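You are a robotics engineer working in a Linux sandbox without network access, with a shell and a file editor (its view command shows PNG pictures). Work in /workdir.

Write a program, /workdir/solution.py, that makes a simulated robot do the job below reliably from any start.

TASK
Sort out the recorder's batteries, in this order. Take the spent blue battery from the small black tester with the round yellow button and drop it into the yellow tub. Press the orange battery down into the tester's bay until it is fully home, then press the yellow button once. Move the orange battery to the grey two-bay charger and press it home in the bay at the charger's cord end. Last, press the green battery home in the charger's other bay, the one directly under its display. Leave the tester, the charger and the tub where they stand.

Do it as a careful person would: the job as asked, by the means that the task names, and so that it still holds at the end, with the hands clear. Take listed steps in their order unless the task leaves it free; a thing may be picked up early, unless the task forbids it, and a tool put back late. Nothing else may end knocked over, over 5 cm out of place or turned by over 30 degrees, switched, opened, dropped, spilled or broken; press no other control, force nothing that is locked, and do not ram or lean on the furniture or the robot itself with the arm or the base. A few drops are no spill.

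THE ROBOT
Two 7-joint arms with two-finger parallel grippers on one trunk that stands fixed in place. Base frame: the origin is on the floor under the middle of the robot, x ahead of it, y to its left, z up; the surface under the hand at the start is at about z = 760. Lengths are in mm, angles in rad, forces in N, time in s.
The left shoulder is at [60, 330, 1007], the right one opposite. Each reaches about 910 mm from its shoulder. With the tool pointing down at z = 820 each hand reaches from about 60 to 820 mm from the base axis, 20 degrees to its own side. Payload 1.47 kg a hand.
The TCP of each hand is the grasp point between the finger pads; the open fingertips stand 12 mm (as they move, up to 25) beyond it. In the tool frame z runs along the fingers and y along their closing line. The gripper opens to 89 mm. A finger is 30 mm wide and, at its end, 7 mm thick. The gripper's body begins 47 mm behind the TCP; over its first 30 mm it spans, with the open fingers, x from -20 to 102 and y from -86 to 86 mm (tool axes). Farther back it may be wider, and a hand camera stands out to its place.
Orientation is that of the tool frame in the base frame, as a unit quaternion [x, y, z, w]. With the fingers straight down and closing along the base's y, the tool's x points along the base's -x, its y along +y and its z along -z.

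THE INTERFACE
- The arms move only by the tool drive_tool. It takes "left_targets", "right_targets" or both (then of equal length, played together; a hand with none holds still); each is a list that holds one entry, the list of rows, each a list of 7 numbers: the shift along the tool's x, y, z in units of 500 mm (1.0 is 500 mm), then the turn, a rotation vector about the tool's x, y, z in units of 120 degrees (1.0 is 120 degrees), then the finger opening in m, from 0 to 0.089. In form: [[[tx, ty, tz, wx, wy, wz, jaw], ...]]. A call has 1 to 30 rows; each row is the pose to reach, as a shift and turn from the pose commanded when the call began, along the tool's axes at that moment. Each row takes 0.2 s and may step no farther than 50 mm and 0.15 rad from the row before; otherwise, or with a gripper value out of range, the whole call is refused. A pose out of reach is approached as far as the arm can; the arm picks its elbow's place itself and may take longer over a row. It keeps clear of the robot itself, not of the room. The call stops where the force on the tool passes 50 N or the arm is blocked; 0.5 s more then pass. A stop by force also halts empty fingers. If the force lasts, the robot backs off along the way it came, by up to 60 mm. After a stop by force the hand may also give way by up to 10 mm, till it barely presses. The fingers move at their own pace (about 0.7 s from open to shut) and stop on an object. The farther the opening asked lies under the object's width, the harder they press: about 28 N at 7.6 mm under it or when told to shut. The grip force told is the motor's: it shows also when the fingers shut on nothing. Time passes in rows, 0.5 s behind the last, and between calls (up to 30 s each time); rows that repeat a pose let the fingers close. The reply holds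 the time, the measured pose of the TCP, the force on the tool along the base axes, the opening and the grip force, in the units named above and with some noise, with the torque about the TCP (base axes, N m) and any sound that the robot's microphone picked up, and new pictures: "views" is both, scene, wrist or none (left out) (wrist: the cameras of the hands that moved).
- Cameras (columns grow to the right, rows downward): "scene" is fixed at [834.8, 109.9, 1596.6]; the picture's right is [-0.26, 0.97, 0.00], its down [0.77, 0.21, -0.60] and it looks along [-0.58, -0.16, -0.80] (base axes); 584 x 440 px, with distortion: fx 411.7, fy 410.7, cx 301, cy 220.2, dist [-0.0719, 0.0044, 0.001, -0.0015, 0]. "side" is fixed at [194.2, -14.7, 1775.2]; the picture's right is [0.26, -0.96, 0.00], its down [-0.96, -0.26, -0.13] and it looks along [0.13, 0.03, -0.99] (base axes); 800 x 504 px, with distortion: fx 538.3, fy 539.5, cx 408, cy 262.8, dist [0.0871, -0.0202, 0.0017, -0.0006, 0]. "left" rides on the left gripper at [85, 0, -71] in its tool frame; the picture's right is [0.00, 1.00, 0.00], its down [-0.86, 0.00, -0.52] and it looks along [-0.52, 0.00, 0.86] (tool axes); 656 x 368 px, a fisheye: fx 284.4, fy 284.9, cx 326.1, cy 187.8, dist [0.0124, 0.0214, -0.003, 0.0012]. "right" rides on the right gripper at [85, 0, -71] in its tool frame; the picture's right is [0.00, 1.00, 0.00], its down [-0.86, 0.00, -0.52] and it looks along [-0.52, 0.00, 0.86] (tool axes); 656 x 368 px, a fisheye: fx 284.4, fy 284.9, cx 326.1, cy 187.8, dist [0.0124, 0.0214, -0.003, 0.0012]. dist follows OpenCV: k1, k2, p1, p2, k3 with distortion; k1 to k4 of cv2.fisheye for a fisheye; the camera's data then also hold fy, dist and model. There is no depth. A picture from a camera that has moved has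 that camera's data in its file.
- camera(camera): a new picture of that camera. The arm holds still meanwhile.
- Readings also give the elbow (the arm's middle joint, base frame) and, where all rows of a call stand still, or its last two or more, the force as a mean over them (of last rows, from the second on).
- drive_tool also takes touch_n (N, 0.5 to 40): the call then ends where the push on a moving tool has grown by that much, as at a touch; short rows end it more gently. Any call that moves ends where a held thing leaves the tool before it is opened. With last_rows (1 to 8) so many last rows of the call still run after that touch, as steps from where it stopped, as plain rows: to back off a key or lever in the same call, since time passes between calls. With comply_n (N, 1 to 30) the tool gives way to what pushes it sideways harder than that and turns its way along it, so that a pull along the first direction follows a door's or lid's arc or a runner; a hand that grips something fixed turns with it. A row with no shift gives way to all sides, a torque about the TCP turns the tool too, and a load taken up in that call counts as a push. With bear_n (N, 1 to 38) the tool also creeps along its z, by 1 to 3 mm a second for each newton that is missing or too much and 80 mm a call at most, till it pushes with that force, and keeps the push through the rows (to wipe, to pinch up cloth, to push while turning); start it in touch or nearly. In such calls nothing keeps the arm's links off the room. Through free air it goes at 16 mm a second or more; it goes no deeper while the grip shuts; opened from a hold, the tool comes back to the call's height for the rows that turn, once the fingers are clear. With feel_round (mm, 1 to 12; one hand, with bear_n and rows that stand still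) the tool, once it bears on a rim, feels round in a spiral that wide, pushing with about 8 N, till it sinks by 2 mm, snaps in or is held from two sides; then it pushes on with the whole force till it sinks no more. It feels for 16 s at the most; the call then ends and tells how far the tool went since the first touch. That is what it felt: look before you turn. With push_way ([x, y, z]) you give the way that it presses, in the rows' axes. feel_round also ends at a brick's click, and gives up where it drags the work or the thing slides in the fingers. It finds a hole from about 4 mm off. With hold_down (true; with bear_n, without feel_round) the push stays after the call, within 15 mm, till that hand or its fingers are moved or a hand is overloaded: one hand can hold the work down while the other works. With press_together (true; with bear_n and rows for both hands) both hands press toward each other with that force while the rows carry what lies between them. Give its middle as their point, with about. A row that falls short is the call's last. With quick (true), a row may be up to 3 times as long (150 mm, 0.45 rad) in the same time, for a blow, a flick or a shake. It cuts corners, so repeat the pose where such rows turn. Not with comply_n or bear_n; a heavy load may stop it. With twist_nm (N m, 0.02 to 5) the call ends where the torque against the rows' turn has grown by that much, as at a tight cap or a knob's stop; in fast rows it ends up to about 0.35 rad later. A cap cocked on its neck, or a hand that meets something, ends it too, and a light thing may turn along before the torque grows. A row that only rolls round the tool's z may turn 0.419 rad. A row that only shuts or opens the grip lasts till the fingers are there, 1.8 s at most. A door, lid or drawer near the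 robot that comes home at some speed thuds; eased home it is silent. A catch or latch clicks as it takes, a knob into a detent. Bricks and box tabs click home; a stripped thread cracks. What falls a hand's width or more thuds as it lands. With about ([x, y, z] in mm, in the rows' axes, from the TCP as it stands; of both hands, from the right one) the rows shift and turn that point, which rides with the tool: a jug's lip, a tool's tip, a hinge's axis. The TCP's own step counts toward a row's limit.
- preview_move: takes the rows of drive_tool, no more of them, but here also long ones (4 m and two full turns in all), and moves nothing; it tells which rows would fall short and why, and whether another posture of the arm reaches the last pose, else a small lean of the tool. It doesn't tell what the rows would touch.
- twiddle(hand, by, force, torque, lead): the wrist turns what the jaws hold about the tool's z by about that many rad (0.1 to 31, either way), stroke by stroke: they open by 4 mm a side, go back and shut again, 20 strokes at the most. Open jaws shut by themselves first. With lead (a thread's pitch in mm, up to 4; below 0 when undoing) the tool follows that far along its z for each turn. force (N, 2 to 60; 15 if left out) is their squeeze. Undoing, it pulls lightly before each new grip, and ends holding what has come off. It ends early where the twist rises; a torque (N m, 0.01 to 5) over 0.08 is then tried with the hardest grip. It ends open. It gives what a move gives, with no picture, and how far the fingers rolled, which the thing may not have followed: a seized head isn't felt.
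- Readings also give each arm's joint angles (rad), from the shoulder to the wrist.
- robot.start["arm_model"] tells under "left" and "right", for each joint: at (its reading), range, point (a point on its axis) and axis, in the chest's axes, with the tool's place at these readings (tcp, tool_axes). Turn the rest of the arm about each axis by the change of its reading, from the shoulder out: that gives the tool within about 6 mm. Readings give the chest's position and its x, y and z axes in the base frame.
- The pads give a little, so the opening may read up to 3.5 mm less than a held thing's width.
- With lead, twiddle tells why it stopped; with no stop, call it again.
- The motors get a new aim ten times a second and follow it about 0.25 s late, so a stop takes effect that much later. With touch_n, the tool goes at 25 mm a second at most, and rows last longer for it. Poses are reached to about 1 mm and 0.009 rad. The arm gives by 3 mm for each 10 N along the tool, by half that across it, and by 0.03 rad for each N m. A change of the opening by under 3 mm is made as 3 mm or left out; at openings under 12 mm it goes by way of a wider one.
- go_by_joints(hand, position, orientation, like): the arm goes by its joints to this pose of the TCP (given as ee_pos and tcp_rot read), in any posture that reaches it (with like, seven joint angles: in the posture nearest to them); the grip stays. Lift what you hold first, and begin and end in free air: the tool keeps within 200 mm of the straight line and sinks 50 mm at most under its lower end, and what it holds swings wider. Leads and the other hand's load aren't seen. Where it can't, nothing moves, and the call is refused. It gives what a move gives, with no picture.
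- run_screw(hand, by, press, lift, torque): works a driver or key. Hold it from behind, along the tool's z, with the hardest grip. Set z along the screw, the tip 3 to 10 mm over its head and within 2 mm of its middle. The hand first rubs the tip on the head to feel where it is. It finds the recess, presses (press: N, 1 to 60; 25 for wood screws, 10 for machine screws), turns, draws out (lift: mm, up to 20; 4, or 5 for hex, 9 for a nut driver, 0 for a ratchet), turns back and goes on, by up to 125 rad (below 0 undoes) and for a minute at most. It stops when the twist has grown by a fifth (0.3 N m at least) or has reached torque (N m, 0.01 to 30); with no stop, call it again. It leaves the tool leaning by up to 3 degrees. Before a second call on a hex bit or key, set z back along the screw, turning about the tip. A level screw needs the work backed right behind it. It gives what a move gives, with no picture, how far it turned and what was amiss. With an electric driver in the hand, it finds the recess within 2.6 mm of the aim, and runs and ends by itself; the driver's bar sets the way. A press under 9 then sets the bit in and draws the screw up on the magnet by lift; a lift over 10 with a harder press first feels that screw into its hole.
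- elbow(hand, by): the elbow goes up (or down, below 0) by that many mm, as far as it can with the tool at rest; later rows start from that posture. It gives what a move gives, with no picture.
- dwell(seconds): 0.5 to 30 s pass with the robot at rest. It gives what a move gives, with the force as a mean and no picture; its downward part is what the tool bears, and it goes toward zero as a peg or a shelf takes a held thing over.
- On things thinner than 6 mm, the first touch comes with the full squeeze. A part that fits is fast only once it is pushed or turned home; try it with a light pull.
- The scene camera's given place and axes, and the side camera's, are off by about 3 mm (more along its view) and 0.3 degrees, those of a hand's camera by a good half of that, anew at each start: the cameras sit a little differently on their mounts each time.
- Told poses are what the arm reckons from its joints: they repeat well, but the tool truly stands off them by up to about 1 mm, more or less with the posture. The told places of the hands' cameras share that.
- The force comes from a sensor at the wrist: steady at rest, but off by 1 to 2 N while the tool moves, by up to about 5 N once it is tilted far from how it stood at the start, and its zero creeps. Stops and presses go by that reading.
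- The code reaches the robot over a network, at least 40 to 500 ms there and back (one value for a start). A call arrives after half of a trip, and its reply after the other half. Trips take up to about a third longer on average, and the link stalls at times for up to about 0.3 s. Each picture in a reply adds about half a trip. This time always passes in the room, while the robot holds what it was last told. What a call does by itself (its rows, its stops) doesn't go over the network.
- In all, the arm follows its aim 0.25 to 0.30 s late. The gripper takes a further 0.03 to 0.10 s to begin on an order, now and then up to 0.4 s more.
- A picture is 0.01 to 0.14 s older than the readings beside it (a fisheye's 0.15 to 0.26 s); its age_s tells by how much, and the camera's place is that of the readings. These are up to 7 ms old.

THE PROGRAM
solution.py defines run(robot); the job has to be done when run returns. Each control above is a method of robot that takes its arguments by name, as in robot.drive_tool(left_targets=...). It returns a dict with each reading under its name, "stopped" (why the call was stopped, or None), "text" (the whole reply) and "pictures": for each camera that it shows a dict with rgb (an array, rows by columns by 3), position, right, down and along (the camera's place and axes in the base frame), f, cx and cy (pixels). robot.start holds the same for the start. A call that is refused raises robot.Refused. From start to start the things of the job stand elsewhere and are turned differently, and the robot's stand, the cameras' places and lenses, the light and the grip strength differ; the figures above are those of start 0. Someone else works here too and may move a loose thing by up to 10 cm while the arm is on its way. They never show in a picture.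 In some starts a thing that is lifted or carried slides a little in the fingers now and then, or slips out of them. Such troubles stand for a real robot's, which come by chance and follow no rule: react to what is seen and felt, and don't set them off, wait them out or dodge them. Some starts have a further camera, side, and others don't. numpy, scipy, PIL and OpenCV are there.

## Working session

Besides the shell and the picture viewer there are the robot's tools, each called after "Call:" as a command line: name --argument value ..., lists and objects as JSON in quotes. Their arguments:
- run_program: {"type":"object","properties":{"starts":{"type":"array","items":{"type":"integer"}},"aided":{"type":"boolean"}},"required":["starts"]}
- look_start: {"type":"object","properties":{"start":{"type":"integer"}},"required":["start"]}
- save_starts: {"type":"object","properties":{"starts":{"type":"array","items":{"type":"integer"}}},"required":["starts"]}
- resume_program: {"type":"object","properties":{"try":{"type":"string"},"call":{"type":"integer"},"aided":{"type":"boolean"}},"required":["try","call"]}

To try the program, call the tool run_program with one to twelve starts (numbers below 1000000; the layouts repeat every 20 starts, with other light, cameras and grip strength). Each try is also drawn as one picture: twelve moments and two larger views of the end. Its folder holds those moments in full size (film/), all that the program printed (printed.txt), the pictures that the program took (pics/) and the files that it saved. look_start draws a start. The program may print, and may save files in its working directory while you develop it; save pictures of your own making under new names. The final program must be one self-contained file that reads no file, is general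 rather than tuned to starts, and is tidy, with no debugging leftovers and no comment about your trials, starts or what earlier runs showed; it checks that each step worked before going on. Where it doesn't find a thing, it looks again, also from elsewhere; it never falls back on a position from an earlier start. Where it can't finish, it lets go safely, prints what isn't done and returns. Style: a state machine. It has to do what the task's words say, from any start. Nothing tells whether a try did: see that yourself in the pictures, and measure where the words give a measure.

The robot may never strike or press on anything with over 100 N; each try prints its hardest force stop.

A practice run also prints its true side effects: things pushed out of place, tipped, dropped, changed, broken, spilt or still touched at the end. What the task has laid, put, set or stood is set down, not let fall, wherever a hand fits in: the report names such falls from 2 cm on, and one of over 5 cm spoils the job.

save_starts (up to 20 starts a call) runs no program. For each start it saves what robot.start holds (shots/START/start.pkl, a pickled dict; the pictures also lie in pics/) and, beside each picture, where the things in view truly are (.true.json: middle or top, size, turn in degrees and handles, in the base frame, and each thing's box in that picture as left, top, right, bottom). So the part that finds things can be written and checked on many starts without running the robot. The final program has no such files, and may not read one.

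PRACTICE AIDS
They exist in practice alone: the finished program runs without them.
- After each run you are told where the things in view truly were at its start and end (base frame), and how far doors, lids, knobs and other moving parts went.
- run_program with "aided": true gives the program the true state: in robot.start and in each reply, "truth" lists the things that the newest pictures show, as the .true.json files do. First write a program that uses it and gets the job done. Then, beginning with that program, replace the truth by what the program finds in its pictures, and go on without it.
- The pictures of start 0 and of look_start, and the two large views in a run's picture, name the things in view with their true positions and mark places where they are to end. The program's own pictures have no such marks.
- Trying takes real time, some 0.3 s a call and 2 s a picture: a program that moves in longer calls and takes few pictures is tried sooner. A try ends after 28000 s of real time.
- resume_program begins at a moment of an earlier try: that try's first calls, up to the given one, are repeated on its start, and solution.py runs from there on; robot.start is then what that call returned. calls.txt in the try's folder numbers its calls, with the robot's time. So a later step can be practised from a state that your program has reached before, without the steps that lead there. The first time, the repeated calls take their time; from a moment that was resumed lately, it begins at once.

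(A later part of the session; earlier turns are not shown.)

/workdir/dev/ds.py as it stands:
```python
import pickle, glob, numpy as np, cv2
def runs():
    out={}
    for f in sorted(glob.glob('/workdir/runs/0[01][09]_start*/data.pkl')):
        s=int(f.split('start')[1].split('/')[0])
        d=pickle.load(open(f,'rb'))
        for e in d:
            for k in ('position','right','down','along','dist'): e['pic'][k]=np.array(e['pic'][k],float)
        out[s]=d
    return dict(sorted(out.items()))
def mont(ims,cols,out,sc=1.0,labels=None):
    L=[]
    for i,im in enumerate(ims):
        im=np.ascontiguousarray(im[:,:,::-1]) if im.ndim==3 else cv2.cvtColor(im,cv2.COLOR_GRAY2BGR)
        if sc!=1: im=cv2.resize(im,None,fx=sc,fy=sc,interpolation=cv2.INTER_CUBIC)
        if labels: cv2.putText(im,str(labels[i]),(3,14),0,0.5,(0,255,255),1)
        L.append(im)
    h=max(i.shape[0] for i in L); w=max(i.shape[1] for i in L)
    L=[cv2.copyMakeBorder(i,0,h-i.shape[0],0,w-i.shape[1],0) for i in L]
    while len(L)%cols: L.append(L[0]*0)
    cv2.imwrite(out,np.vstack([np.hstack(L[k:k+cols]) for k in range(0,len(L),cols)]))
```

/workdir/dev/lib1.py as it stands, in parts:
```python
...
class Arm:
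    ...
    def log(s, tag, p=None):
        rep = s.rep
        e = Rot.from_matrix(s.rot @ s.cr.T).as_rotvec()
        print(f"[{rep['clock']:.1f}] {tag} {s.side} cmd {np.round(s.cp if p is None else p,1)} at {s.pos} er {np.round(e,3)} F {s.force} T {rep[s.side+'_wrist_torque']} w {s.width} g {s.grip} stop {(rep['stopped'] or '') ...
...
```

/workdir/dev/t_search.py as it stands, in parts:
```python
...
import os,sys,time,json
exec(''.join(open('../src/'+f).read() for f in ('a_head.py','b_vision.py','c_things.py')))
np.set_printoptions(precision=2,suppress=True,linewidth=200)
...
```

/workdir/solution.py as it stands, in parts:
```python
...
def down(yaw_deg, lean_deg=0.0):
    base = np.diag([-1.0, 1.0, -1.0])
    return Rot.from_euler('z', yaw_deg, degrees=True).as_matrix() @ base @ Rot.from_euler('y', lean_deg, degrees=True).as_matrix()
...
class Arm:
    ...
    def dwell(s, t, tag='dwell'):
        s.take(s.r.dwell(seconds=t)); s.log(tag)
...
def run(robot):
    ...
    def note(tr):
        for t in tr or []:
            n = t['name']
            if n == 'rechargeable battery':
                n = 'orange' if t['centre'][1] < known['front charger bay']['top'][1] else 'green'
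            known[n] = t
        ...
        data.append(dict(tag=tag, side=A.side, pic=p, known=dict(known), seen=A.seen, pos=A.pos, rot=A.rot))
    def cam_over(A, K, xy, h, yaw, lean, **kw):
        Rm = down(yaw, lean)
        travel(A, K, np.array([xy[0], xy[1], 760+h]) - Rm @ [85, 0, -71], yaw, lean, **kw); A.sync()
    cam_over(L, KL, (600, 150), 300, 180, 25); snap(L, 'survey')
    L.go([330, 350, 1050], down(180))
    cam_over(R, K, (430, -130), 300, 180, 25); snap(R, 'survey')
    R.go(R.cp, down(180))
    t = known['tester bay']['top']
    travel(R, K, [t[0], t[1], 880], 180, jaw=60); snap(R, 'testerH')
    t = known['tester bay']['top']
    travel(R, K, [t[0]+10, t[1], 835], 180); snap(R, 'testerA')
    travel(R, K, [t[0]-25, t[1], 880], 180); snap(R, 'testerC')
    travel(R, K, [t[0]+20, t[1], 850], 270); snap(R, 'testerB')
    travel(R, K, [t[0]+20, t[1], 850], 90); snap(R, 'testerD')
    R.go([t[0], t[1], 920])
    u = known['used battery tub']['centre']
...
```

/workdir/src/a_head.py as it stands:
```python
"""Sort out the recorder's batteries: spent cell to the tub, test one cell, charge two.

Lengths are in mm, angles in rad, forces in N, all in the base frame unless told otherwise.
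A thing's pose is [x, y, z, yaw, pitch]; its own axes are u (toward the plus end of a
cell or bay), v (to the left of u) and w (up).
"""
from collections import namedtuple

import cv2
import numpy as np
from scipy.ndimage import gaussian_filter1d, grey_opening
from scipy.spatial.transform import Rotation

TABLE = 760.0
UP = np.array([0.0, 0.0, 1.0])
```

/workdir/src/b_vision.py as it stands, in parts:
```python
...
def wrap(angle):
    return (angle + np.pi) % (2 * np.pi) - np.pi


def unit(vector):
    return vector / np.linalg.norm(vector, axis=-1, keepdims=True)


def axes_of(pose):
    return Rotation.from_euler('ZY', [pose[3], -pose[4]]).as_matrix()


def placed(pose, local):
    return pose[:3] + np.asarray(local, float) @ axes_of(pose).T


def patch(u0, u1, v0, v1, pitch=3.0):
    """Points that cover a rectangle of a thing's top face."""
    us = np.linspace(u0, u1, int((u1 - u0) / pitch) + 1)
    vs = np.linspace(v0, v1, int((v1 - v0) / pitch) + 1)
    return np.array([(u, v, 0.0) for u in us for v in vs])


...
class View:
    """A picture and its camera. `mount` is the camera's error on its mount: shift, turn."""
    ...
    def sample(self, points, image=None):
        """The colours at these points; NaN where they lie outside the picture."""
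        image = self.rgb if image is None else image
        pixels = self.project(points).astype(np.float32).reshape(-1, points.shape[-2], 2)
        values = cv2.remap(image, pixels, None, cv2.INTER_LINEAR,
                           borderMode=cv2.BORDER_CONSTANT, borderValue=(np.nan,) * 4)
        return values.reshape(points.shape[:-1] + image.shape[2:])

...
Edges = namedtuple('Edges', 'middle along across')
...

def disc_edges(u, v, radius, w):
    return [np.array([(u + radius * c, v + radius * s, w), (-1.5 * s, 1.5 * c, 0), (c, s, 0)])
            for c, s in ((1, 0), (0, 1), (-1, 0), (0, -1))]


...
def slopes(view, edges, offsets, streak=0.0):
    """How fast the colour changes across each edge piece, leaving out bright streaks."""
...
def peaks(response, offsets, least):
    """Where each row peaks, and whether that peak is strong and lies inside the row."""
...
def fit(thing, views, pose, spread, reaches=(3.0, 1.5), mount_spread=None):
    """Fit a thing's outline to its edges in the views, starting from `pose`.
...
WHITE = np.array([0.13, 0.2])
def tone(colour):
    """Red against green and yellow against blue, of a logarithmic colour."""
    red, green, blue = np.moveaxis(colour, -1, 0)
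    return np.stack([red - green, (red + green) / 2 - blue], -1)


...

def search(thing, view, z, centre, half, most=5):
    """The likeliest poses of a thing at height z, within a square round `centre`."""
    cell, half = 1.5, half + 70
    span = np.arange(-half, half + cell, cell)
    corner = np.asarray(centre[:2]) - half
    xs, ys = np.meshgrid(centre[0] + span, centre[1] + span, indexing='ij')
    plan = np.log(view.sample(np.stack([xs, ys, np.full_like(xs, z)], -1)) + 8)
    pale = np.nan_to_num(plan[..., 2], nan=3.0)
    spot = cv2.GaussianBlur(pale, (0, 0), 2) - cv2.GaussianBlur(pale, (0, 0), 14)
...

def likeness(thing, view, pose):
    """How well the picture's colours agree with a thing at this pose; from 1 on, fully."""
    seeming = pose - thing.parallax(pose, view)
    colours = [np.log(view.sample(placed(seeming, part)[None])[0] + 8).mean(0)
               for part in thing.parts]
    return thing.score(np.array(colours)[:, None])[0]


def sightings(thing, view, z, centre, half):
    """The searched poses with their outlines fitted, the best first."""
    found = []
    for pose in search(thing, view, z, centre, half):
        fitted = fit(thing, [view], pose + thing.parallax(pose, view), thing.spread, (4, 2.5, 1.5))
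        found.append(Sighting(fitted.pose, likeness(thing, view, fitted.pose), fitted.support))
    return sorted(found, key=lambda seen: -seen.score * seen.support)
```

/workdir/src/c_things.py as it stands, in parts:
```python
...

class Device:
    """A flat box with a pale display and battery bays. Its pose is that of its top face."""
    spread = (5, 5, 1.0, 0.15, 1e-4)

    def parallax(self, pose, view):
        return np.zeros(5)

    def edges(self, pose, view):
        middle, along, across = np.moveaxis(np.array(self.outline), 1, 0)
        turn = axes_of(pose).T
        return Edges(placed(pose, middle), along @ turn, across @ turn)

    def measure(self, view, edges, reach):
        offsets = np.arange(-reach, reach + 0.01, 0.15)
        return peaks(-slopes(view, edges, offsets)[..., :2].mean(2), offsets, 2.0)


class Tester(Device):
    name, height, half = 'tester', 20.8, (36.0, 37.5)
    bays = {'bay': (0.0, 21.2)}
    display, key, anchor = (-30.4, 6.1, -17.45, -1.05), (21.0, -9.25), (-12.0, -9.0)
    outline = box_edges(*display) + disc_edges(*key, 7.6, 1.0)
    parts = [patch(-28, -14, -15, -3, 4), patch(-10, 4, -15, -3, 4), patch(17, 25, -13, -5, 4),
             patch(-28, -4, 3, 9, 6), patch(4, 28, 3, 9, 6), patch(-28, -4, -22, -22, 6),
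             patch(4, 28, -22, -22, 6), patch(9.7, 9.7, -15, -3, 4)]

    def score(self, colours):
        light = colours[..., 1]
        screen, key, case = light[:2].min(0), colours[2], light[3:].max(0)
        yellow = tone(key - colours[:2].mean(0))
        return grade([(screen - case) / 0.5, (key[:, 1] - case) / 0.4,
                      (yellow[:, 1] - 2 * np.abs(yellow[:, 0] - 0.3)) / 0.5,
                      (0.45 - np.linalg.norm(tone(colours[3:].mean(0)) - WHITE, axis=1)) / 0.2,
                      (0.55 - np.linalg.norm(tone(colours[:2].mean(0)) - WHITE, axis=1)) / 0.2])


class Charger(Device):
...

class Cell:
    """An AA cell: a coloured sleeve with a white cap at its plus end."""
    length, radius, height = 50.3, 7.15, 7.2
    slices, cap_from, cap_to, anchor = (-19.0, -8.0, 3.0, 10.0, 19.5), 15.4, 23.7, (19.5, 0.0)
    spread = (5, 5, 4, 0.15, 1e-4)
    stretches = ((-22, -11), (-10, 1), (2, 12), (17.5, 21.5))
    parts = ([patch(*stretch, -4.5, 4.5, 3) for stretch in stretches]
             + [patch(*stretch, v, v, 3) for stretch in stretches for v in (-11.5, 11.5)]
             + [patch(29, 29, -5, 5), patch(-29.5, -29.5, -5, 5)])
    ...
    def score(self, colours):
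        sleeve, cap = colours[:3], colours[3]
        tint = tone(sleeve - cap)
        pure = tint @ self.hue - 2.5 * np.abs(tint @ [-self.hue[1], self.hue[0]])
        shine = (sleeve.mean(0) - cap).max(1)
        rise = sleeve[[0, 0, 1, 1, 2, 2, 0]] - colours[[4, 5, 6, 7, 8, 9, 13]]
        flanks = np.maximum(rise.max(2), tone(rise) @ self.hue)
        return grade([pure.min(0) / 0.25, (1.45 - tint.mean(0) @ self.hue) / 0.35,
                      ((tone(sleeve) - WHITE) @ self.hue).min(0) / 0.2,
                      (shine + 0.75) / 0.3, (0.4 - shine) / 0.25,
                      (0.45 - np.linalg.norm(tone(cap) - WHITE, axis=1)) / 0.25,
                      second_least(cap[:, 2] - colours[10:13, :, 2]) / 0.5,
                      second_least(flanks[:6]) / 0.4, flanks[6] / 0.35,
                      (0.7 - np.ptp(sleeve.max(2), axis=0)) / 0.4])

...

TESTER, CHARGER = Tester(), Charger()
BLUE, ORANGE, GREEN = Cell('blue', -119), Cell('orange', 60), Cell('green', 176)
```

View /workdir/v/a.png

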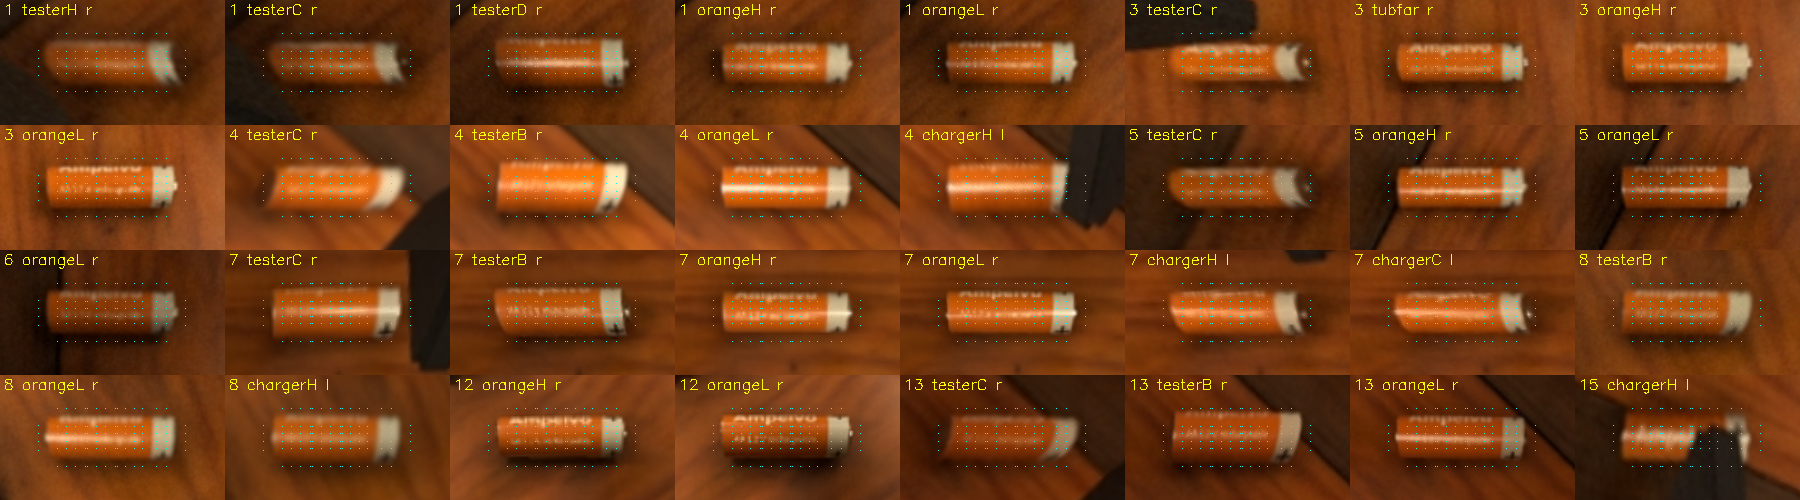

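```bash
cd /workdir/src && python - <<'E'
s=open('b_vision.py').read()
a=s.index("def search(thing"); b=s.index("def likeness")
s=s[:a]+'''def pale_spots(plan):
    """Where a plan shows a small, pale, nearly white patch."""
    pale = np.nan_to_num(plan[..., 2], nan=3.0)
    spot = cv2.GaussianBlur(pale, (0, 0), 2) - cv2.GaussianBlur(pale, (0, 0), 14)
    return ((spot > 0.22) & (spot > 0.6 * cv2.dilate(spot, np.ones((7, 7))))
            & (np.linalg.norm(tone(plan) - WHITE, axis=2) < 0.65))


def search(thing, view, z, centre, half):
    """The likeliest poses of a thing at height z, within a square round `centre`."""
    step, half = 1.5, half + 70
    span = np.arange(-half, half + step, step)
    corner = np.asarray(centre[:2]) - half
    xs, ys = np.meshgrid(centre[0] + span, centre[1] + span, indexing='ij')
    plan = np.log(view.sample(np.stack([xs, ys, np.full_like(xs, z)], -1)) + 8)
    steep = np.hypot(xs - view.position[0], ys - view.position[1]) < 1.2 * (view.position[2] - z)
    seeds = corner + 2 * step * np.argwhere((thing.seeds(plan) & steep)[::2, ::2])[:30000]
    if not len(seeds):
        return []
    points = np.vstack(thing.parts)[:, :2] - thing.anchor
    share = np.repeat(np.eye(len(thing.parts), dtype=np.float32),
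                      [len(part) for part in thing.parts], 1)
    share /= share.sum(1, keepdims=True)

    def turned(offsets, yaw):
        return offsets @ np.array([[np.cos(yaw), np.sin(yaw)], [-np.sin(yaw), np.cos(yaw)]])

    def best_yaw(anchors, yaws):
        scores = []
        for yaw in yaws:
            at = (anchors - corner + turned(points, yaw)[:, None]) / step
            colours = cv2.remap(plan, at[..., ::-1].astype(np.float32), None, cv2.INTER_LINEAR,
                                borderMode=cv2.BORDER_REPLICATE)
            scores.append(thing.score(np.tensordot(share, colours, 1)))
        return np.max(scores, 0), yaws[np.argmax(scores, 0)]

    scores, yaws = best_yaw(seeds, np.radians(np.arange(0, thing.symmetry, 10)))
    near, found = np.mgrid[-2:2.1:1, -2:2.1:1].reshape(2, -1).T, []
    while len(found) < 6 and scores.max() > 0.1:
        top = scores.argmax()
        fine, fine_yaws = best_yaw(seeds[top] + near, yaws[top] + np.radians(np.arange(-8, 9, 2)))
        k = fine.argmax()
        middle = seeds[top] + near[k] - turned(np.array(thing.anchor), fine_yaws[k])
        found.append(np.r_[middle, z, wrap(fine_yaws[k]), 0.0])
        scores[np.linalg.norm(seeds - seeds[top], axis=1) < 15] = -1.0
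    return found


'''+s[b:]
open('b_vision.py','w').write(s)
s=open('c_things.py').read()
s=s.replace("[pure.min(0) / 0.25, (1.45 - tint.mean(0) @ self.hue) / 0.35,","[pure.min(0) / 0.25,")
s=s.replace("(0.45 - np.linalg.norm(tone(cap) - WHITE, axis=1)) / 0.25","(0.55 - np.linalg.norm(tone(cap) - WHITE, axis=1)) / 0.25")
s=s.replace('''class Device:
    """A flat box with a pale display and battery bays. Its pose is that of its top face."""
    spread = (5, 5, 1.0, 0.15, 1e-4)

    def parallax(self, pose, view):
        return np.zeros(5)

    def edges(self, pose, view):
        middle, along, across = np.moveaxis(np.array(self.outline), 1, 0)
        turn = axes_of(pose).T
        return Edges(placed(pose, middle), along @ turn, across @ turn)

''','''class Thing:
    """What the search and the fit need to know of a thing.

    `parts` are patches whose colours `score` judges; `anchor` lies on one of the `seeds`.
    `outline` holds the edge pieces that `measure` looks for.
    """
    symmetry, anchor = 360, (0.0, 0.0)

    def seeds(self, plan):
        return pale_spots(plan)

    def parallax(self, pose, view):
        return np.zeros(5)

    def edges(self, pose, view):
        middle, along, across = np.moveaxis(np.array(self.outline), 1, 0)
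        turn = axes_of(pose).T
        return Edges(placed(pose, middle), along @ turn, across @ turn)


class Tub(Thing):
    """A round yellow tub. Its pose is that of its rim."""
    name, height, radius, symmetry = 'tub', 85.0, 49.3, 10
    spread = (8, 8, 1.0, 1e-4, 1e-4)
    outline = disc_edges(0, 0, radius, 0, 24)
    parts = [piece[:1] for ring in (25, 44, 55) for piece in disc_edges(0, 0, ring, 0, 24)]

    @staticmethod
    def yellow(colours):
        return np.clip((tone(colours) @ [-2.2, 1.0] - 0.3) / 0.3, 0, 1)

    def seeds(self, plan):
        return cv2.blur(np.nan_to_num(self.yellow(plan)), (41, 41)) > 0.7

    def score(self, colours):
        yellow = np.nan_to_num(self.yellow(colours), nan=0.3)
        return 1.6 * (yellow[:48].mean(0) - 0.6 * yellow[48:].mean(0) - 0.25)

    def measure(self, view, edges, reach):
        offsets = np.arange(-1.5 * reach, 1.5 * reach + 0.01, 0.25)
        return peaks(-slopes(view, edges, offsets) @ [0.0, 1.0, -1.0], offsets, 4.0)


class Device(Thing):
    """A flat box with a pale display and battery bays. Its pose is that of its top face."""
    spread = (5, 5, 1.0, 0.15, 1e-4)

''').replace("class Cell:","class Cell(Thing):").replace("TESTER, CHARGER = Tester(), Charger()","TESTER, CHARGER, TUB = Tester(), Charger(), Tub()").replace("disc_edges(*key, 7.6, 1.0)","disc_edges(*key, 7.6, 1.0, 4)")
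open('c_things.py','w').write(s)
s=open('b_vision.py').read()
s=s.replace('''def disc_edges(u, v, radius, w):
    return [np.array([(u + radius * c, v + radius * s, w), (-1.5 * s, 1.5 * c, 0), (c, s, 0)])
            for c, s in ((1, 0), (0, 1), (-1, 0), (0, -1))]
''','''def disc_edges(u, v, radius, w, count):
    """Short pieces of a bright disc's outline."""
    angles = np.arange(count) * 2 * np.pi / count
    return [np.array([(u + radius * c, v + radius * s, w), (-1.5 * s, 1.5 * c, 0), (c, s, 0)])
            for c, s in zip(np.cos(angles), np.sin(angles))]
''')
open('b_vision.py','w').write(s)
E
cd ../dev && cat > t_tub.py <<'E'
from t_search import *
D=runs()
for s,d in D.items():
    t=d[-1]['known']['used battery tub']['centre']; out=[]
    for e in d:
        v=View(e['pic']); S=sightings(TUB,v,845,(450,0),400)
        if S: out.append('%s %s %.2f %.2f'%(e['tag'],np.round(S[0].pose[:3]-[*t[:2],845],0),S[0].score,S[0].support))
    print(s,' | '.join(out))
ims=[]
for s,i in ((3,0),(3,1),(4,1),(8,1),(13,1),(16,0),(2,9),(12,11),(6,1)):
    im=D[s][i]['pic']['rgb']; L=np.log(cv2.GaussianBlur(im.astype(np.float32),(0,0),1)+8); T=tone(L)
    wood=(T[...,0]>0.27)
    o=im.copy(); o[~wood]=(o[~wood]*0.4+np.array([0,90,150])).astype(np.uint8)
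    ims.append(o)
mont(ims,3,'../v/a.png')
E
python t_tub.py
```

```text
1 survey [3. 1. 2.] 1.20 0.83 | tubfar [3. 1. 1.] 1.02 0.62 | tub [ 0. -0.  0.] 1.06 0.75 | orangeH [ 48. -40.  -0.] 0.33 0.12
2 survey [33. -8. -0.] 0.57 0.17 | tubfar [3. 2. 1.] 1.00 0.62 | tub [2. 2. 1.] 1.02 0.88 | orangeH [ 21. -57.   1.] 0.54 0.12
3 survey [3. 1. 2.] 1.20 0.96 | tubfar [ 2. -0.  2.] 1.00 0.54 | tub [-0.  0.  1.] 1.01 0.79 | orangeH [1. 1. 0.] 0.95 0.75
4 survey [55. 19. -0.] 0.19 0.08 | tubfar [4. 2. 3.] 0.96 0.71 | tub [3. 2. 2.] 1.01 0.83 | orangeH [47.  6. -0.] 0.14 0.08
5 survey [25. 13.  1.] 0.59 0.17 | tubfar [1. 0. 3.] 1.00 0.79 | tub [-0.  0.  2.] 1.02 0.79 | orangeH [ 40. -26.   1.] 0.57 0.17
6 survey [5. 0. 7.] 1.00 0.83 | tubfar [ 6. -0.  4.] 1.00 0.71 | tub [ 5. -0.  4.] 0.90 0.75
7 survey [1. 2. 5.] 0.87 0.79 | tubfar [2. 2. 5.] 1.01 0.67 | tub [-0.  2.  4.] 1.07 0.79 | orangeH [19. -5. -2.] 0.67 0.21
8 survey [ 3. -4.  5.] 0.89 0.58 | tubfar [ 4. -2.  4.] 1.00 0.67 | tub [ 2. -2.  3.] 1.04 0.79 | orangeH [24. 24.  1.] 0.24 0.17
12 survey [ 4. -0.  3.] 0.94 0.71 | tubfar [4. 0. 1.] 0.96 0.75 | tub [ 3. -0.  1.] 1.04 0.83
13 tubfar [ 4. -3.  4.] 1.00 0.71 | tub [ 2. -2.  4.] 1.05 0.75 | orangeH [23. 23. -1.] 0.42 0.12
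15 survey [3. 1. 2.] 0.95 0.54 | tubfar [2. 2. 2.] 1.00 0.67 | tub [0. 2. 1.] 0.98 0.79 | orangeH [45.  5. -1.] 0.48 0.12
16 survey [4. 3. 4.] 1.18 0.96 | tubfar [4. 3. 2.] 0.98 0.75 | tub [2. 3. 1.] 0.99 0.83 | orangeH [ 51. -26.  -0.] 0.52 0.17
```

View /workdir/v/a.png

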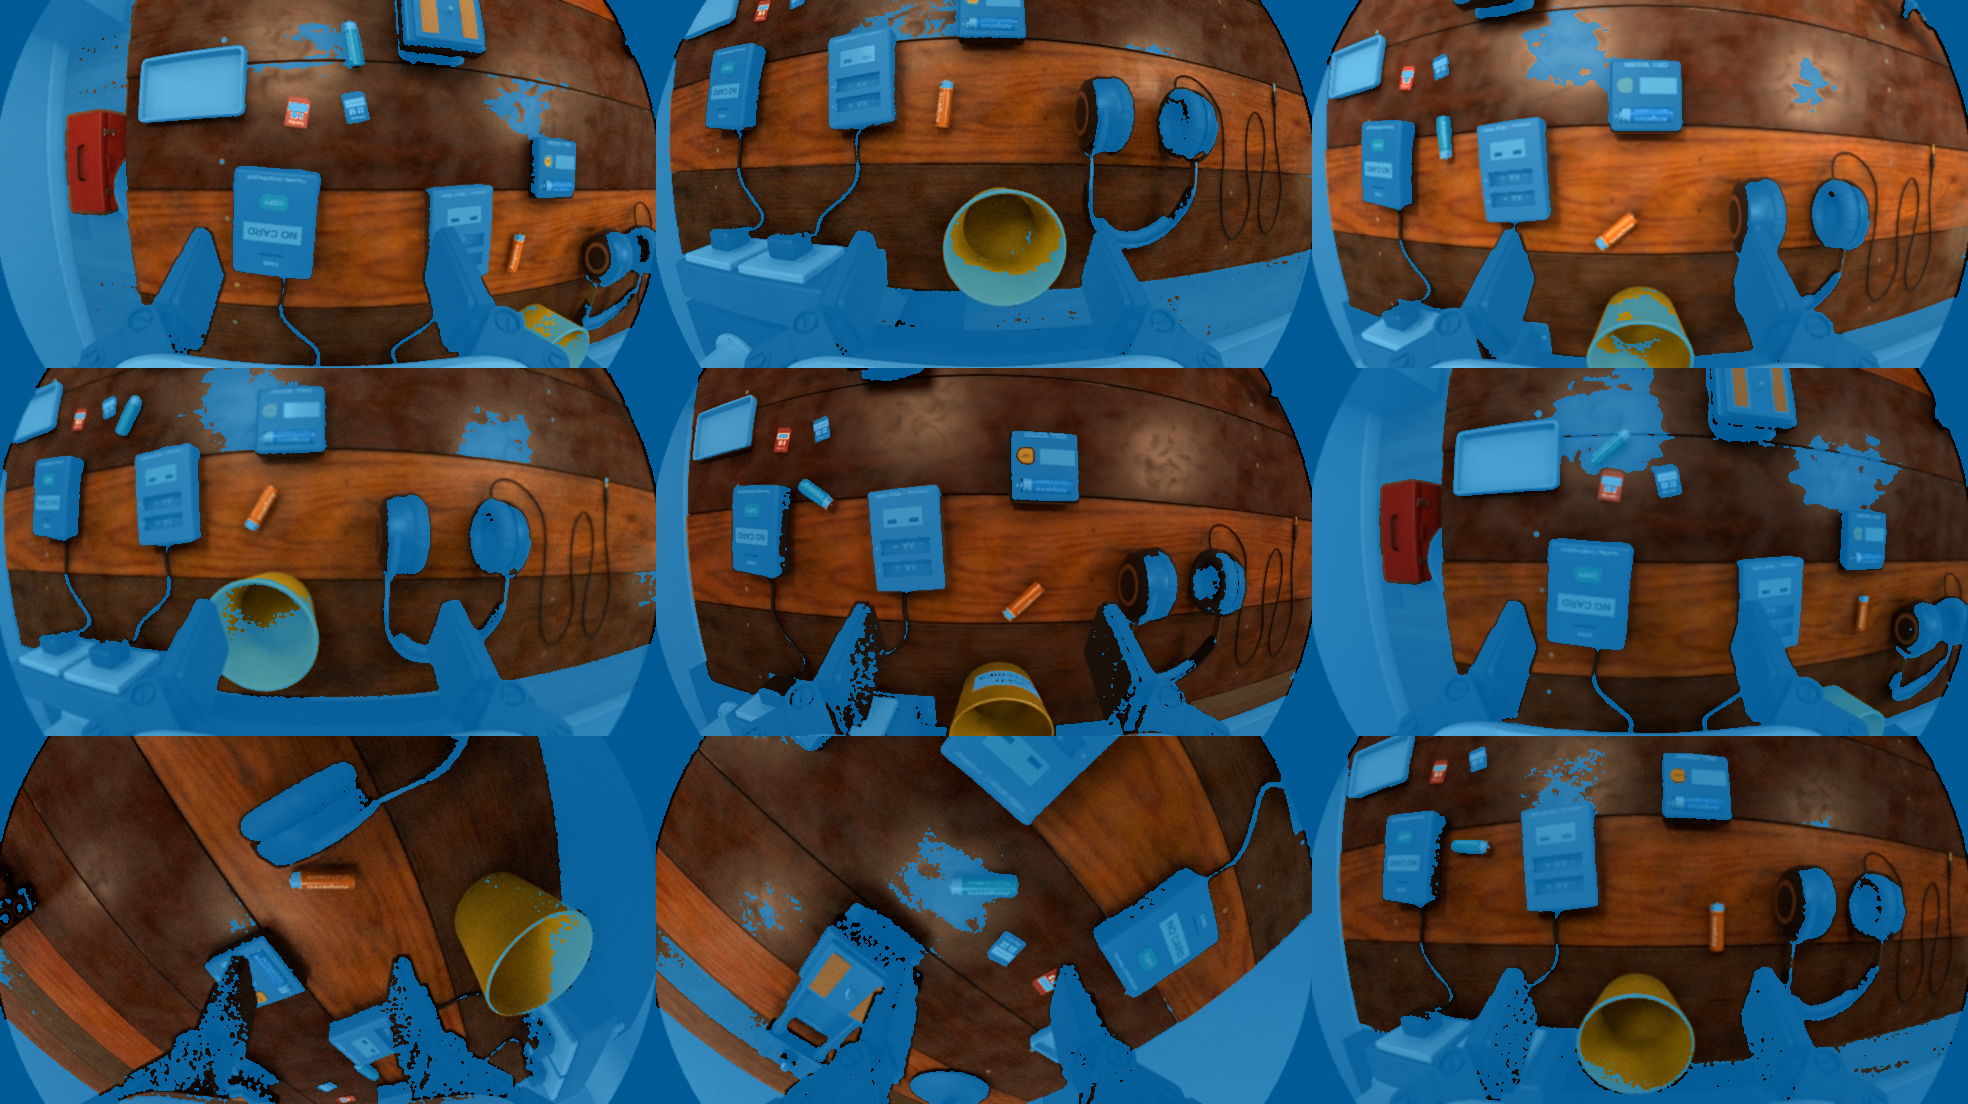

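```bash
cd /workdir/src && sed -i "s/'tub', 85.0, 49.3, 10/'tub', 85.0, 50.5, 10/" c_things.py && cat > d_hand.py <<'E'


# ---------------------------------------------------------------- the hands

class Trouble(Exception):
    """A step did not work."""


class Slipped(Trouble):
    """The held cell has left the fingers."""


class Stance(namedtuple('Stance', 'position heading lean')):
    """A pose of the tool, fingers down. Its camera side faces `heading`, raised by `lean`."""

    @property
    def axes(self):
        return Rotation.from_euler('ZXY', [self.heading, np.pi, self.lean]).as_matrix()

    def shifted(self, shift):
        return self._replace(position=self.position + shift)

    def at_height(self, z):
        return self._replace(position=np.r_[self.position[:2], z])


def fingertip(opening):
    """How far the fingertips stand beyond the TCP; they swing on an arc."""
    return np.sqrt(55.0 ** 2 - (opening / 2 - 8.94) ** 2) - 30.04


class Linkage:
    """An arm's kinematics, to tell beforehand what it reaches and how its wrist stands there."""

    def __init__(self, start, side):
        model = start['arm_model'][side]
        chest, origin = np.array(start['chest axes']), np.array(start['chest position'])
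        self.rest, self.limits = np.array(model['at']), np.array(model['range'])
        self.points = np.array(model['point']) @ chest + origin
        self.pivots = unit(np.array(model['axis']) @ chest)
        self.tcp = np.array(model['tcp']) @ chest + origin
        self.tool = Rotation.from_matrix((np.array(model['tool_axes']) @ chest).T).as_matrix()

    def forward(self, joints):
        turn, shift, pivots, points = np.eye(3), np.zeros(3), [], []
        steps = Rotation.from_rotvec(self.pivots * (joints - self.rest)[:, None]).as_matrix()
        for pivot, point, step in zip(self.pivots, self.points, steps):
            pivots.append(turn @ pivot)
            points.append(turn @ point + shift)
            shift, turn = shift + turn @ (point - step @ point), turn @ step
        tcp, pivots = turn @ self.tcp + shift, np.array(pivots)
        return tcp, turn @ self.tool, np.vstack([np.cross(pivots, tcp - points).T / 300, pivots.T])

    def solve(self, stance, joints):
        """Joint angles for a stance with the upper arm rolled as it is, or None."""
        joints, roll, axes = np.array(joints), joints[2], stance.axes
        for _ in range(60):
            tcp, tool, jacobian = self.forward(joints)
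            error = np.r_[(stance.position - tcp) / 300,
                          Rotation.from_matrix(axes @ tool.T).as_rotvec(), roll - joints[2]]
            if np.abs(error).max() < 2e-3:
                joints[6] = wrap(joints[6])
                inside = (joints > self.limits[:, 0]) & (joints < self.limits[:, 1])
                return joints if inside[:6].all() else None
            jacobian = np.vstack([jacobian, np.eye(7)[2]])
            step = np.linalg.solve(jacobian.T @ jacobian + 1e-4 * np.eye(7), jacobian.T @ error)
            joints += step * min(1.0, 0.4 / np.abs(step).max())
        return None


class Hand:
    """One arm with its gripper and camera. Every move starts from the measured pose."""

    def __init__(self, robot, side):
        self.robot, self.side = robot, side
        self.linkage = Linkage(robot.start, side)
        self.shoulder = self.linkage.points[0]
        self.mount, self.calibrated, self.holding = np.zeros(6), False, False
        self.read(robot.start)
        self.jaw = min(self.width, 89.0)

    def read(self, reply):
        self.reply = reply
        self.position = np.array(reply[f'{self.side}_ee_pos'], float)
        self.axes = Rotation.from_quat(reply[f'{self.side}_tcp_rot']).as_matrix()
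        self.joints = np.array(reply[f'{self.side}_joint angles'], float)
        self.width = reply[f'{self.side}_width']
        if self.holding and self.width < 8:
            self.holding = False
            raise Slipped('the cell slipped out of the fingers')

    @property
    def stance(self):
        heading = np.arctan2(self.axes[0, 1], -self.axes[1, 1])
        return Stance(self.position, heading, np.arcsin(self.axes[2, 0]))

    def reaches(self, stance):
        joints = self.linkage.solve(stance, self.joints)
        return joints is not None and abs(joints[6]) < self.linkage.limits[6, 1] - 0.25

    def turn_to(self, stance):
        """The change of heading that leads to a stance without passing the wrist's stop."""
        turn = wrap(stance.heading - self.stance.heading)
        joints = self.linkage.solve(stance, self.joints)
        if joints is None:
            return turn
        sense = -np.sign(self.linkage.pivots[6] @ self.linkage.tool[:, 2])
        wanted = (joints[6] - self.joints[6]) * sense
        return turn + 2 * np.pi * round((wanted - turn) / (2 * np.pi))

    def line(self, goal, step):
        """Stances along the straight way to `goal`, at most `step` apart."""
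        here, turn = self.stance, self.turn_to(goal)
        shift, tilt = goal.position - here.position, goal.lean - here.lean
        count = int(max(np.linalg.norm(shift) / step, np.hypot(turn, tilt) / 0.135)) + 1
        return [Stance(here.position + shift * k, here.heading + turn * k, here.lean + tilt * k)
                for k in np.arange(1, count + 1) / count]

    def follow(self, path, **options):
        """Drive through the stances. Tells whether a touch ended the move."""
        calls = -(-len(path) // 30)
        for part in np.array_split(np.arange(len(path)), calls):
            rows = [[*self.axes.T @ (path[k].position - self.position) / 500,
                     *Rotation.from_matrix(self.axes.T @ path[k].axes).as_rotvec() * 1.5 / np.pi,
                     self.jaw / 1000] for k in part]
            targets = {f'{self.side}_targets': [np.array(rows).tolist()]}
            self.read(self.robot.drive_tool(**targets, **options))
            if self.reply['stopped']:
                if 'touch_n' in options:
                    return True
                raise Trouble(f'the {self.side} arm was stopped')
            if np.linalg.norm(path[part[-1]].position - self.position) > 10:
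                raise Trouble(f'the {self.side} arm fell short')
        return False

    def move(self, goal, step=35.0):
        self.follow(self.line(goal, step))

    def feel(self, goal, step, force):
        """Move toward `goal` until something pushes back. Tells whether it did."""
        return self.follow(self.line(goal, step), touch_n=force)

    def grip(self, jaw):
        self.jaw = jaw
        self.follow([self.stance] * 4)

    def look(self):
        """A picture from the hand's camera, taken once the arm is at rest."""
        self.read(self.robot.dwell(seconds=0.5))
        self.read(self.robot.camera(camera=self.side))
        return View(self.reply['pictures'][self.side], self.mount)
E
cat > ../dev/e8.py <<'E'

def run(robot):
    np.set_printoptions(precision=2,suppress=True,linewidth=200)
    tr={t['name']:t for t in robot.start['truth']}
    for side,dev,b in (('right',TESTER,tr['tester bay']),('left',CHARGER,tr['front charger bay'])):
        H=Hand(robot,side); O=Hand(robot,'left' if side=='right' else 'right')
        if side=='right': O.move(Stance(np.array([330.,350,1050]),0,0))
        yaw=np.radians(b['yaw']); hd=yaw-np.pi/2
        p=np.array([*b['top'][:2],TABLE+dev.height,yaw,0]); p[:3]=placed(p,[0,-list(dev.bays.values())[-1][1],0])
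        H.jaw=50
        V=[]
        for dh,lean,z in ((-1.57,.25,905),(1.57,.25,905),(0,.25,905),(0,0,880)):
            st=Stance(np.zeros(3),hd+dh,lean); c=st.axes@[85,0,-71]
            st=Stance(np.r_[p[:2]-c[:2]*(1 if lean else .3),z],hd+dh,lean)
            H.move(st); V.append(H.look()); print('cal',H.position-st.position,H.joints,H.linkage.solve(st,H.joints))
        f=fit(dev,V,p,[10,10,.01,.2,1e-4],(6,3,1.5,1.5),[1.7]*3+[.003]*3); H.mount=f.mount
        print(side,'cal',f.pose-p,f.mount,f.support,f.scatter)
        for v in V:
            v.mount=f.mount; print('   ',fit(dev,[v],f.pose,[5,5,.01,.2,1e-4]).pose-f.pose)
        base=Stance(np.r_[b['top'][:2],845.],hd,0)
        def rep(tag,st):
            a=H.position-st.position
            v=H.look(); g=fit(dev,[v],f.pose,[5,5,.01,.2,1e-4])
            print(tag,'arrive',a,'settled',H.position-st.position,'dev',(g.pose-f.pose)[[0,1,3]]*[1,1,57.3],'%.2f'%g.support,'hd %.2f lean %.2f roll %.2f'%(57.3*wrap(H.stance.heading-st.heading),57.3*H.stance.lean,57.3*H.axes[2,1]))
        for d in ((0,30,0),(0,-30,0),(30,0,0),(-30,0,0)):
            H.move(base.shifted(np.array(d,float)+[0,0,10])); H.move(base); rep(f'from {d}',base)
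            H.move(base); rep('   again',base)
            H.move(base.shifted([0,0,-8.]),2); rep('   down',base.shifted([0,0,-8.]))
        for dy in (.5,1,1.5,1,.5,0,-.5):
            st=base.shifted([0,dy,-8.]); H.move(st); a=H.position-st.position; H.read(robot.dwell(seconds=.5)); print('dy',dy,a,H.position-st.position)
        H.move(base.at_height(930))
        H.move(Stance(np.array([330.,-350 if side=='right' else 350,1050]),0,0))
E
cd .. && cat src/a_head.py src/b_vision.py src/c_things.py src/d_hand.py dev/e8.py > solution.py && python -c "
import solution as s, numpy as np
print([round(s.fingertip(w),2) for w in (0,14,50,58,88.8)])
print(s.Stance(np.zeros(3),0,0.3).axes.round(2))"
```

```text
[np.float64(24.23), np.float64(24.93), np.float64(22.56), np.float64(21.17), np.float64(12.0)]
[[ 0.96  0.    0.3 ]
 [ 0.   -1.   -0.  ]
 [ 0.3   0.   -0.96]]
```

Call:
run_program --starts '[3]' --aided true

```text
start 3: the program crashed; ended at 15 s after 5 calls; force stops 0; side effects: none; picture: runs/011_start3/film.png
truly, at the start (base frame, mm): alkaline battery middle [569.0, -140.0, 779.0], turned 90.0 degrees; used battery tub middle [354.0, -149.0, 803.0], turned -165.0 degrees; rechargeable battery middle [484.0, -91.0, 767.0], turned -6.0 degrees; tester bay top [569.0, -140.0, 771.0], turned 90.0 degrees; test key middle [599.0, -119.0, 781.0], slid to -0.0 (shut 0.0, open 1.0); rear charger bay top [487.0, -2.0, 777.0], turned 94.0 degrees; rechargeable battery middle [718.0, 120.0, 767.0], turned 8.0 degrees; front charger bay top [509.0, 0.0, 777.0], turned 94.0 degrees; card backup drive plug middle [337.0, 158.0, 828.0], turned 90.0 degrees; battery charger plug middle [337.0, 62.0, 828.0], turned 90.0 degrees; card backup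 drive cord middle [400.0, 182.0, 768.0]; battery charger cord middle [394.0, 31.0, 768.0]; copy key middle [554.0, 198.0, 792.0], slid to -0.0 (shut 0.0, open 1.0); card backup drive middle [530.0, 200.0, 776.0], turned 85.0 degrees; battery charger middle [515.0, 0.0, 773.0], turned 94.0 degrees; headphones middle [421.0, -300.0, 800.0], turned 90.0 degrees
truly, at the end (base frame, mm): alkaline battery middle [569.0, -140.0, 779.0], turned 90.0 degrees; used battery tub middle [354.0, -149.0, 803.0], turned -165.0 degrees; rechargeable battery middle [484.0, -91.0, 767.0], turned -6.0 degrees; tester bay top [569.0, -140.0, 771.0], turned 90.0 degrees; test key middle [599.0, -119.0, 781.0], slid to -0.0 (shut 0.0, open 1.0); rear charger bay top [487.0, -2.0, 777.0], turned 94.0 degrees; rechargeable battery middle [718.0, 120.0, 767.0], turned 8.0 degrees; front charger bay top [509.0, 0.0, 777.0], turned 94.0 degrees; battery tester middle [590.0, -140.0, 770.0], turned 90.0 degrees; battery charger middle [515.0, 0.0, 773.0], turned 94.0 degrees; memory card middle [649.0, 117.0, 761.0], turned 102.0 degrees; rail mount middle [860.0, 30.0, 792.0], turned 90.0 degrees; battery charger cord middle [394.0, 31.0, 768.0]; headphones middle [421.0, -300.0, 800.0], turned 90.0 degrees; battery charger plug middle [337.0, 62.0, 828.0], turned 90.0 degrees; card backup drive plug middle [337.0, 158.0, 828.0], turned 90.0 degrees
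truly, parts that move: test key slides from 0 (shut) to 1 (open) mm: -0 at the start, -0 to -0 on the way, -0 at the end; copy key slides from 0 (shut) to 1 (open) mm: -0 at the start, -0 to -0 on the way, -0 at the end
Traceback (most recent call last):
  File "solution.py", line 601, in run
    H.move(st); V.append(H.look()); print('cal',H.position-st.position,H.joints,H.linkage.solve(st,H.joints))
                         ~~~~~~^^
  File "solution.py", line 585, in look
    self.read(self.robot.camera(camera=self.side))
    ~~~~~~~~~^^^^^^^^^^^^^^^^^^^^^^^^^^^^^^^^^^^^^
  File "solution.py", line 519, in read
    self.position = np.array(reply[f'{self.side}_ee_pos'], float)
                             ~~~~~^^^^^^^^^^^^^^^^^^^^^^^
KeyError: 'right_ee_pos'
```

```bash
cd /workdir && python - <<'E'
s=open('src/d_hand.py').read()
s=s.replace('''        self.read(self.robot.camera(camera=self.side))
        return View(self.reply['pictures'][self.side], self.mount)''','''        return View(self.robot.camera(camera=self.side)['pictures'][self.side], self.mount)''')
open('src/d_hand.py','w').write(s)
E
cat src/a_head.py src/b_vision.py src/c_things.py src/d_hand.py dev/e8.py > solution.py
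```

```text
(no output)
```

Call:
run_program --starts '[3]' --aided true

```text
start 3: the program crashed; ended at 81 s after 71 calls; force stops 0; side effects: none; picture: runs/012_start3/film.png
truly, at the start (base frame, mm): alkaline battery middle [569.0, -140.0, 779.0], turned 90.0 degrees; used battery tub middle [354.0, -149.0, 803.0], turned -165.0 degrees; rechargeable battery middle [484.0, -91.0, 767.0], turned -6.0 degrees; tester bay top [569.0, -140.0, 771.0], turned 90.0 degrees; test key middle [599.0, -119.0, 781.0], slid to -0.0 (shut 0.0, open 1.0); rear charger bay top [487.0, -2.0, 777.0], turned 94.0 degrees; rechargeable battery middle [718.0, 120.0, 767.0], turned 8.0 degrees; front charger bay top [509.0, 0.0, 777.0], turned 94.0 degrees; card backup drive plug middle [337.0, 158.0, 828.0], turned 90.0 degrees; battery charger plug middle [337.0, 62.0, 828.0], turned 90.0 degrees; card backup drive cord middle [400.0, 182.0, 768.0]; battery charger cord middle [394.0, 31.0, 768.0]; copy key middle [554.0, 198.0, 792.0], slid to -0.0 (shut 0.0, open 1.0); card backup drive middle [530.0, 200.0, 776.0], turned 85.0 degrees; battery charger middle [515.0, 0.0, 773.0], turned 94.0 degrees; headphones middle [421.0, -300.0, 800.0], turned 90.0 degrees
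truly, at the end (base frame, mm): alkaline battery middle [569.0, -140.0, 779.0], turned 90.0 degrees; used battery tub middle [354.0, -149.0, 803.0], turned -165.0 degrees; rechargeable battery middle [484.0, -91.0, 767.0], turned -6.0 degrees; tester bay top [569.0, -140.0, 771.0], turned 90.0 degrees; test key middle [599.0, -119.0, 781.0], slid to -0.0 (shut 0.0, open 1.0); rear charger bay top [487.0, -2.0, 777.0], turned 94.0 degrees; rechargeable battery middle [718.0, 120.0, 767.0], turned 8.0 degrees; front charger bay top [509.0, 0.0, 777.0], turned 94.0 degrees; headphones middle [421.0, -300.0, 800.0], turned 90.0 degrees; card backup drive plug middle [337.0, 158.0, 828.0], turned 90.0 degrees; card backup drive cord middle [400.0, 182.0, 768.0]; headphone cable middle [429.0, -519.0, 762.0]; battery charger plug middle [337.0, 62.0, 828.0], turned 90.0 degrees; card backup drive middle [530.0, 200.0, 776.0], turned 85.0 degrees; headphone plug middle [546.0, -590.0, 764.0], turned 90.0 degrees; copy key middle [554.0, 198.0, 792.0], slid to -0.0 (shut 0.0, open 1.0)
truly, parts that move: test key slides from 0 (shut) to 1 (open) mm: -0 at the start, -0 to -0 on the way, -0 at the end; copy key slides from 0 (shut) to 1 (open) mm: -0 at the start, -0 to -0 on the way, -0 at the end; power switch slides from 0 (shut) to 9 (open) mm: 0 at the start, 0 to 0 on the way, 0 at the end; card flap turns from 0 (shut) to 140 (open) degrees: -0 at the start, -0 to -0 on the way, -0 at the end; record key slides from 0 (shut) to 1 (open) mm: -0 at the start, -0 to -0 on the way, -0 at the end
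22
    [ 0.05  0.06 -0.   -0.    0.  ]
    [-0.03  0.11 -0.    0.    0.  ]
    [ 0.25 -0.73 -0.   -0.    0.  ]
    [-0.34 -0.04 -0.    0.    0.  ]
from (0, 30, 0) arrive [-0.3 -0.3  0. ] settled [-0.3  0.2  0. ] dev [ 0.08 -0.14 -0.16] 1.00 hd -0.34 lean 0.00 roll 0.34
   again arrive [ 0.  -0.8  0. ] settled [ 0.9 -0.6 -0.3] dev [-0.25 -0.15 -0.03] 1.00 hd 0.23 lean -0.11 roll -0.23
   down arrive [-0.3  0.6  0.1] settled [-0.4  0.6  0.1] dev [-0.09 -0.27 -0.08] 1.00 hd -0.34 lean 0.00 roll 0.34
from (0, -30, 0) arrive [ 0.8 -1.2  0.6] settled [ 0.7 -1.   0.7] dev [ 0.02 -0.22 -0.07] 1.00 hd 0.00 lean 0.11 roll -0.23
   again arrive [-0.1  0.8 -0.1] settled [-0.1  0.7 -0.2] dev [-0.08 -0.14 -0.15] 1.00 hd 0.00 lean 0.11 roll -0.23
   down arrive [-0.4  0.2  0.3] settled [-0.3  0.2  0.5] dev [-0.04 -0.16 -0.05] 1.00 hd 0.00 lean -0.34 roll 0.46
from (30, 0, 0) arrive [-0.6 -0.1  0.4] settled [-0.1 -0.3  0.4] dev [-0.23 -0.13 -0.22] 1.00 hd 0.23 lean 0.11 roll 0.34
   again arrive [0.  0.4 0.1] settled [-0.1  0.4  0.1] dev [-0.02 -0.36 -0.02] 1.00 hd 0.23 lean 0.00 roll -0.23
   down arrive [ 0.2 -0.1 -0.1] settled [ 0.1 -0.3 -0.2] dev [-0.05 -0.4   0.09] 1.00 hd -0.34 lean -0.00 roll -0.23
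from (-30, 0, 0) arrive [0.4 0.  0. ] settled [ 0.1 -0.4 -0.2] dev [-0.02 -0.31 -0.13] 1.00 hd -0.11 lean -0.00 roll -0.23
   again arrive [-0.3  1.1 -0.2] settled [-0.2  0.  -0.3] dev [-0.04 -0.39 -0.07] 1.00 hd 0.23 lean -0.00 roll 0.11
   down arrive [0.1 0.4 0. ] settled [0.1 0.4 0.2] dev [-0.17 -0.26 -0.15] 1.00 hd 0.23 lean -0.00 roll 0.11
dy 0.5 [ 0.1 -0.1  0.1] [ 0.1 -0.1  0.2]
dy 1 [ 0.  -0.4  0.1] [-0.2 -0.2  0. ]
dy 1.5 [-0.3 -0.4  0. ] [-0.4 -0.2  0.1]
dy 1 [0.4 0.8 0.1] [0.5 0.7 0.2]
dy 0.5 [ 0.  -0.2 -0.9] [-0.1 -0.1 -0.9]
dy 0 [ 0.2 -0.6  0.3] [ 0.1 -0.5  0.2]
dy -0.5 [0.1 0.  0.2] [0.1 0.  0.2]
Traceback (most recent call last):
  File "solution.py", line 600, in run
    H.move(st); V.append(H.look()); print('cal',H.position-st.position,H.joints,H.linkage.solve(st,H.joints))
    ~~~~~~^^^^
  File "solution.py", line 572, in move
    self.follow(self.line(goal, step))
    ~~~~~~~~~~~^^^^^^^^^^^^^^^^^^^^^^^
  File "solution.py", line 568, in follow
    raise Trouble(f'the {self.side} arm fell short')
<run_path>.Trouble: the left arm fell short
```

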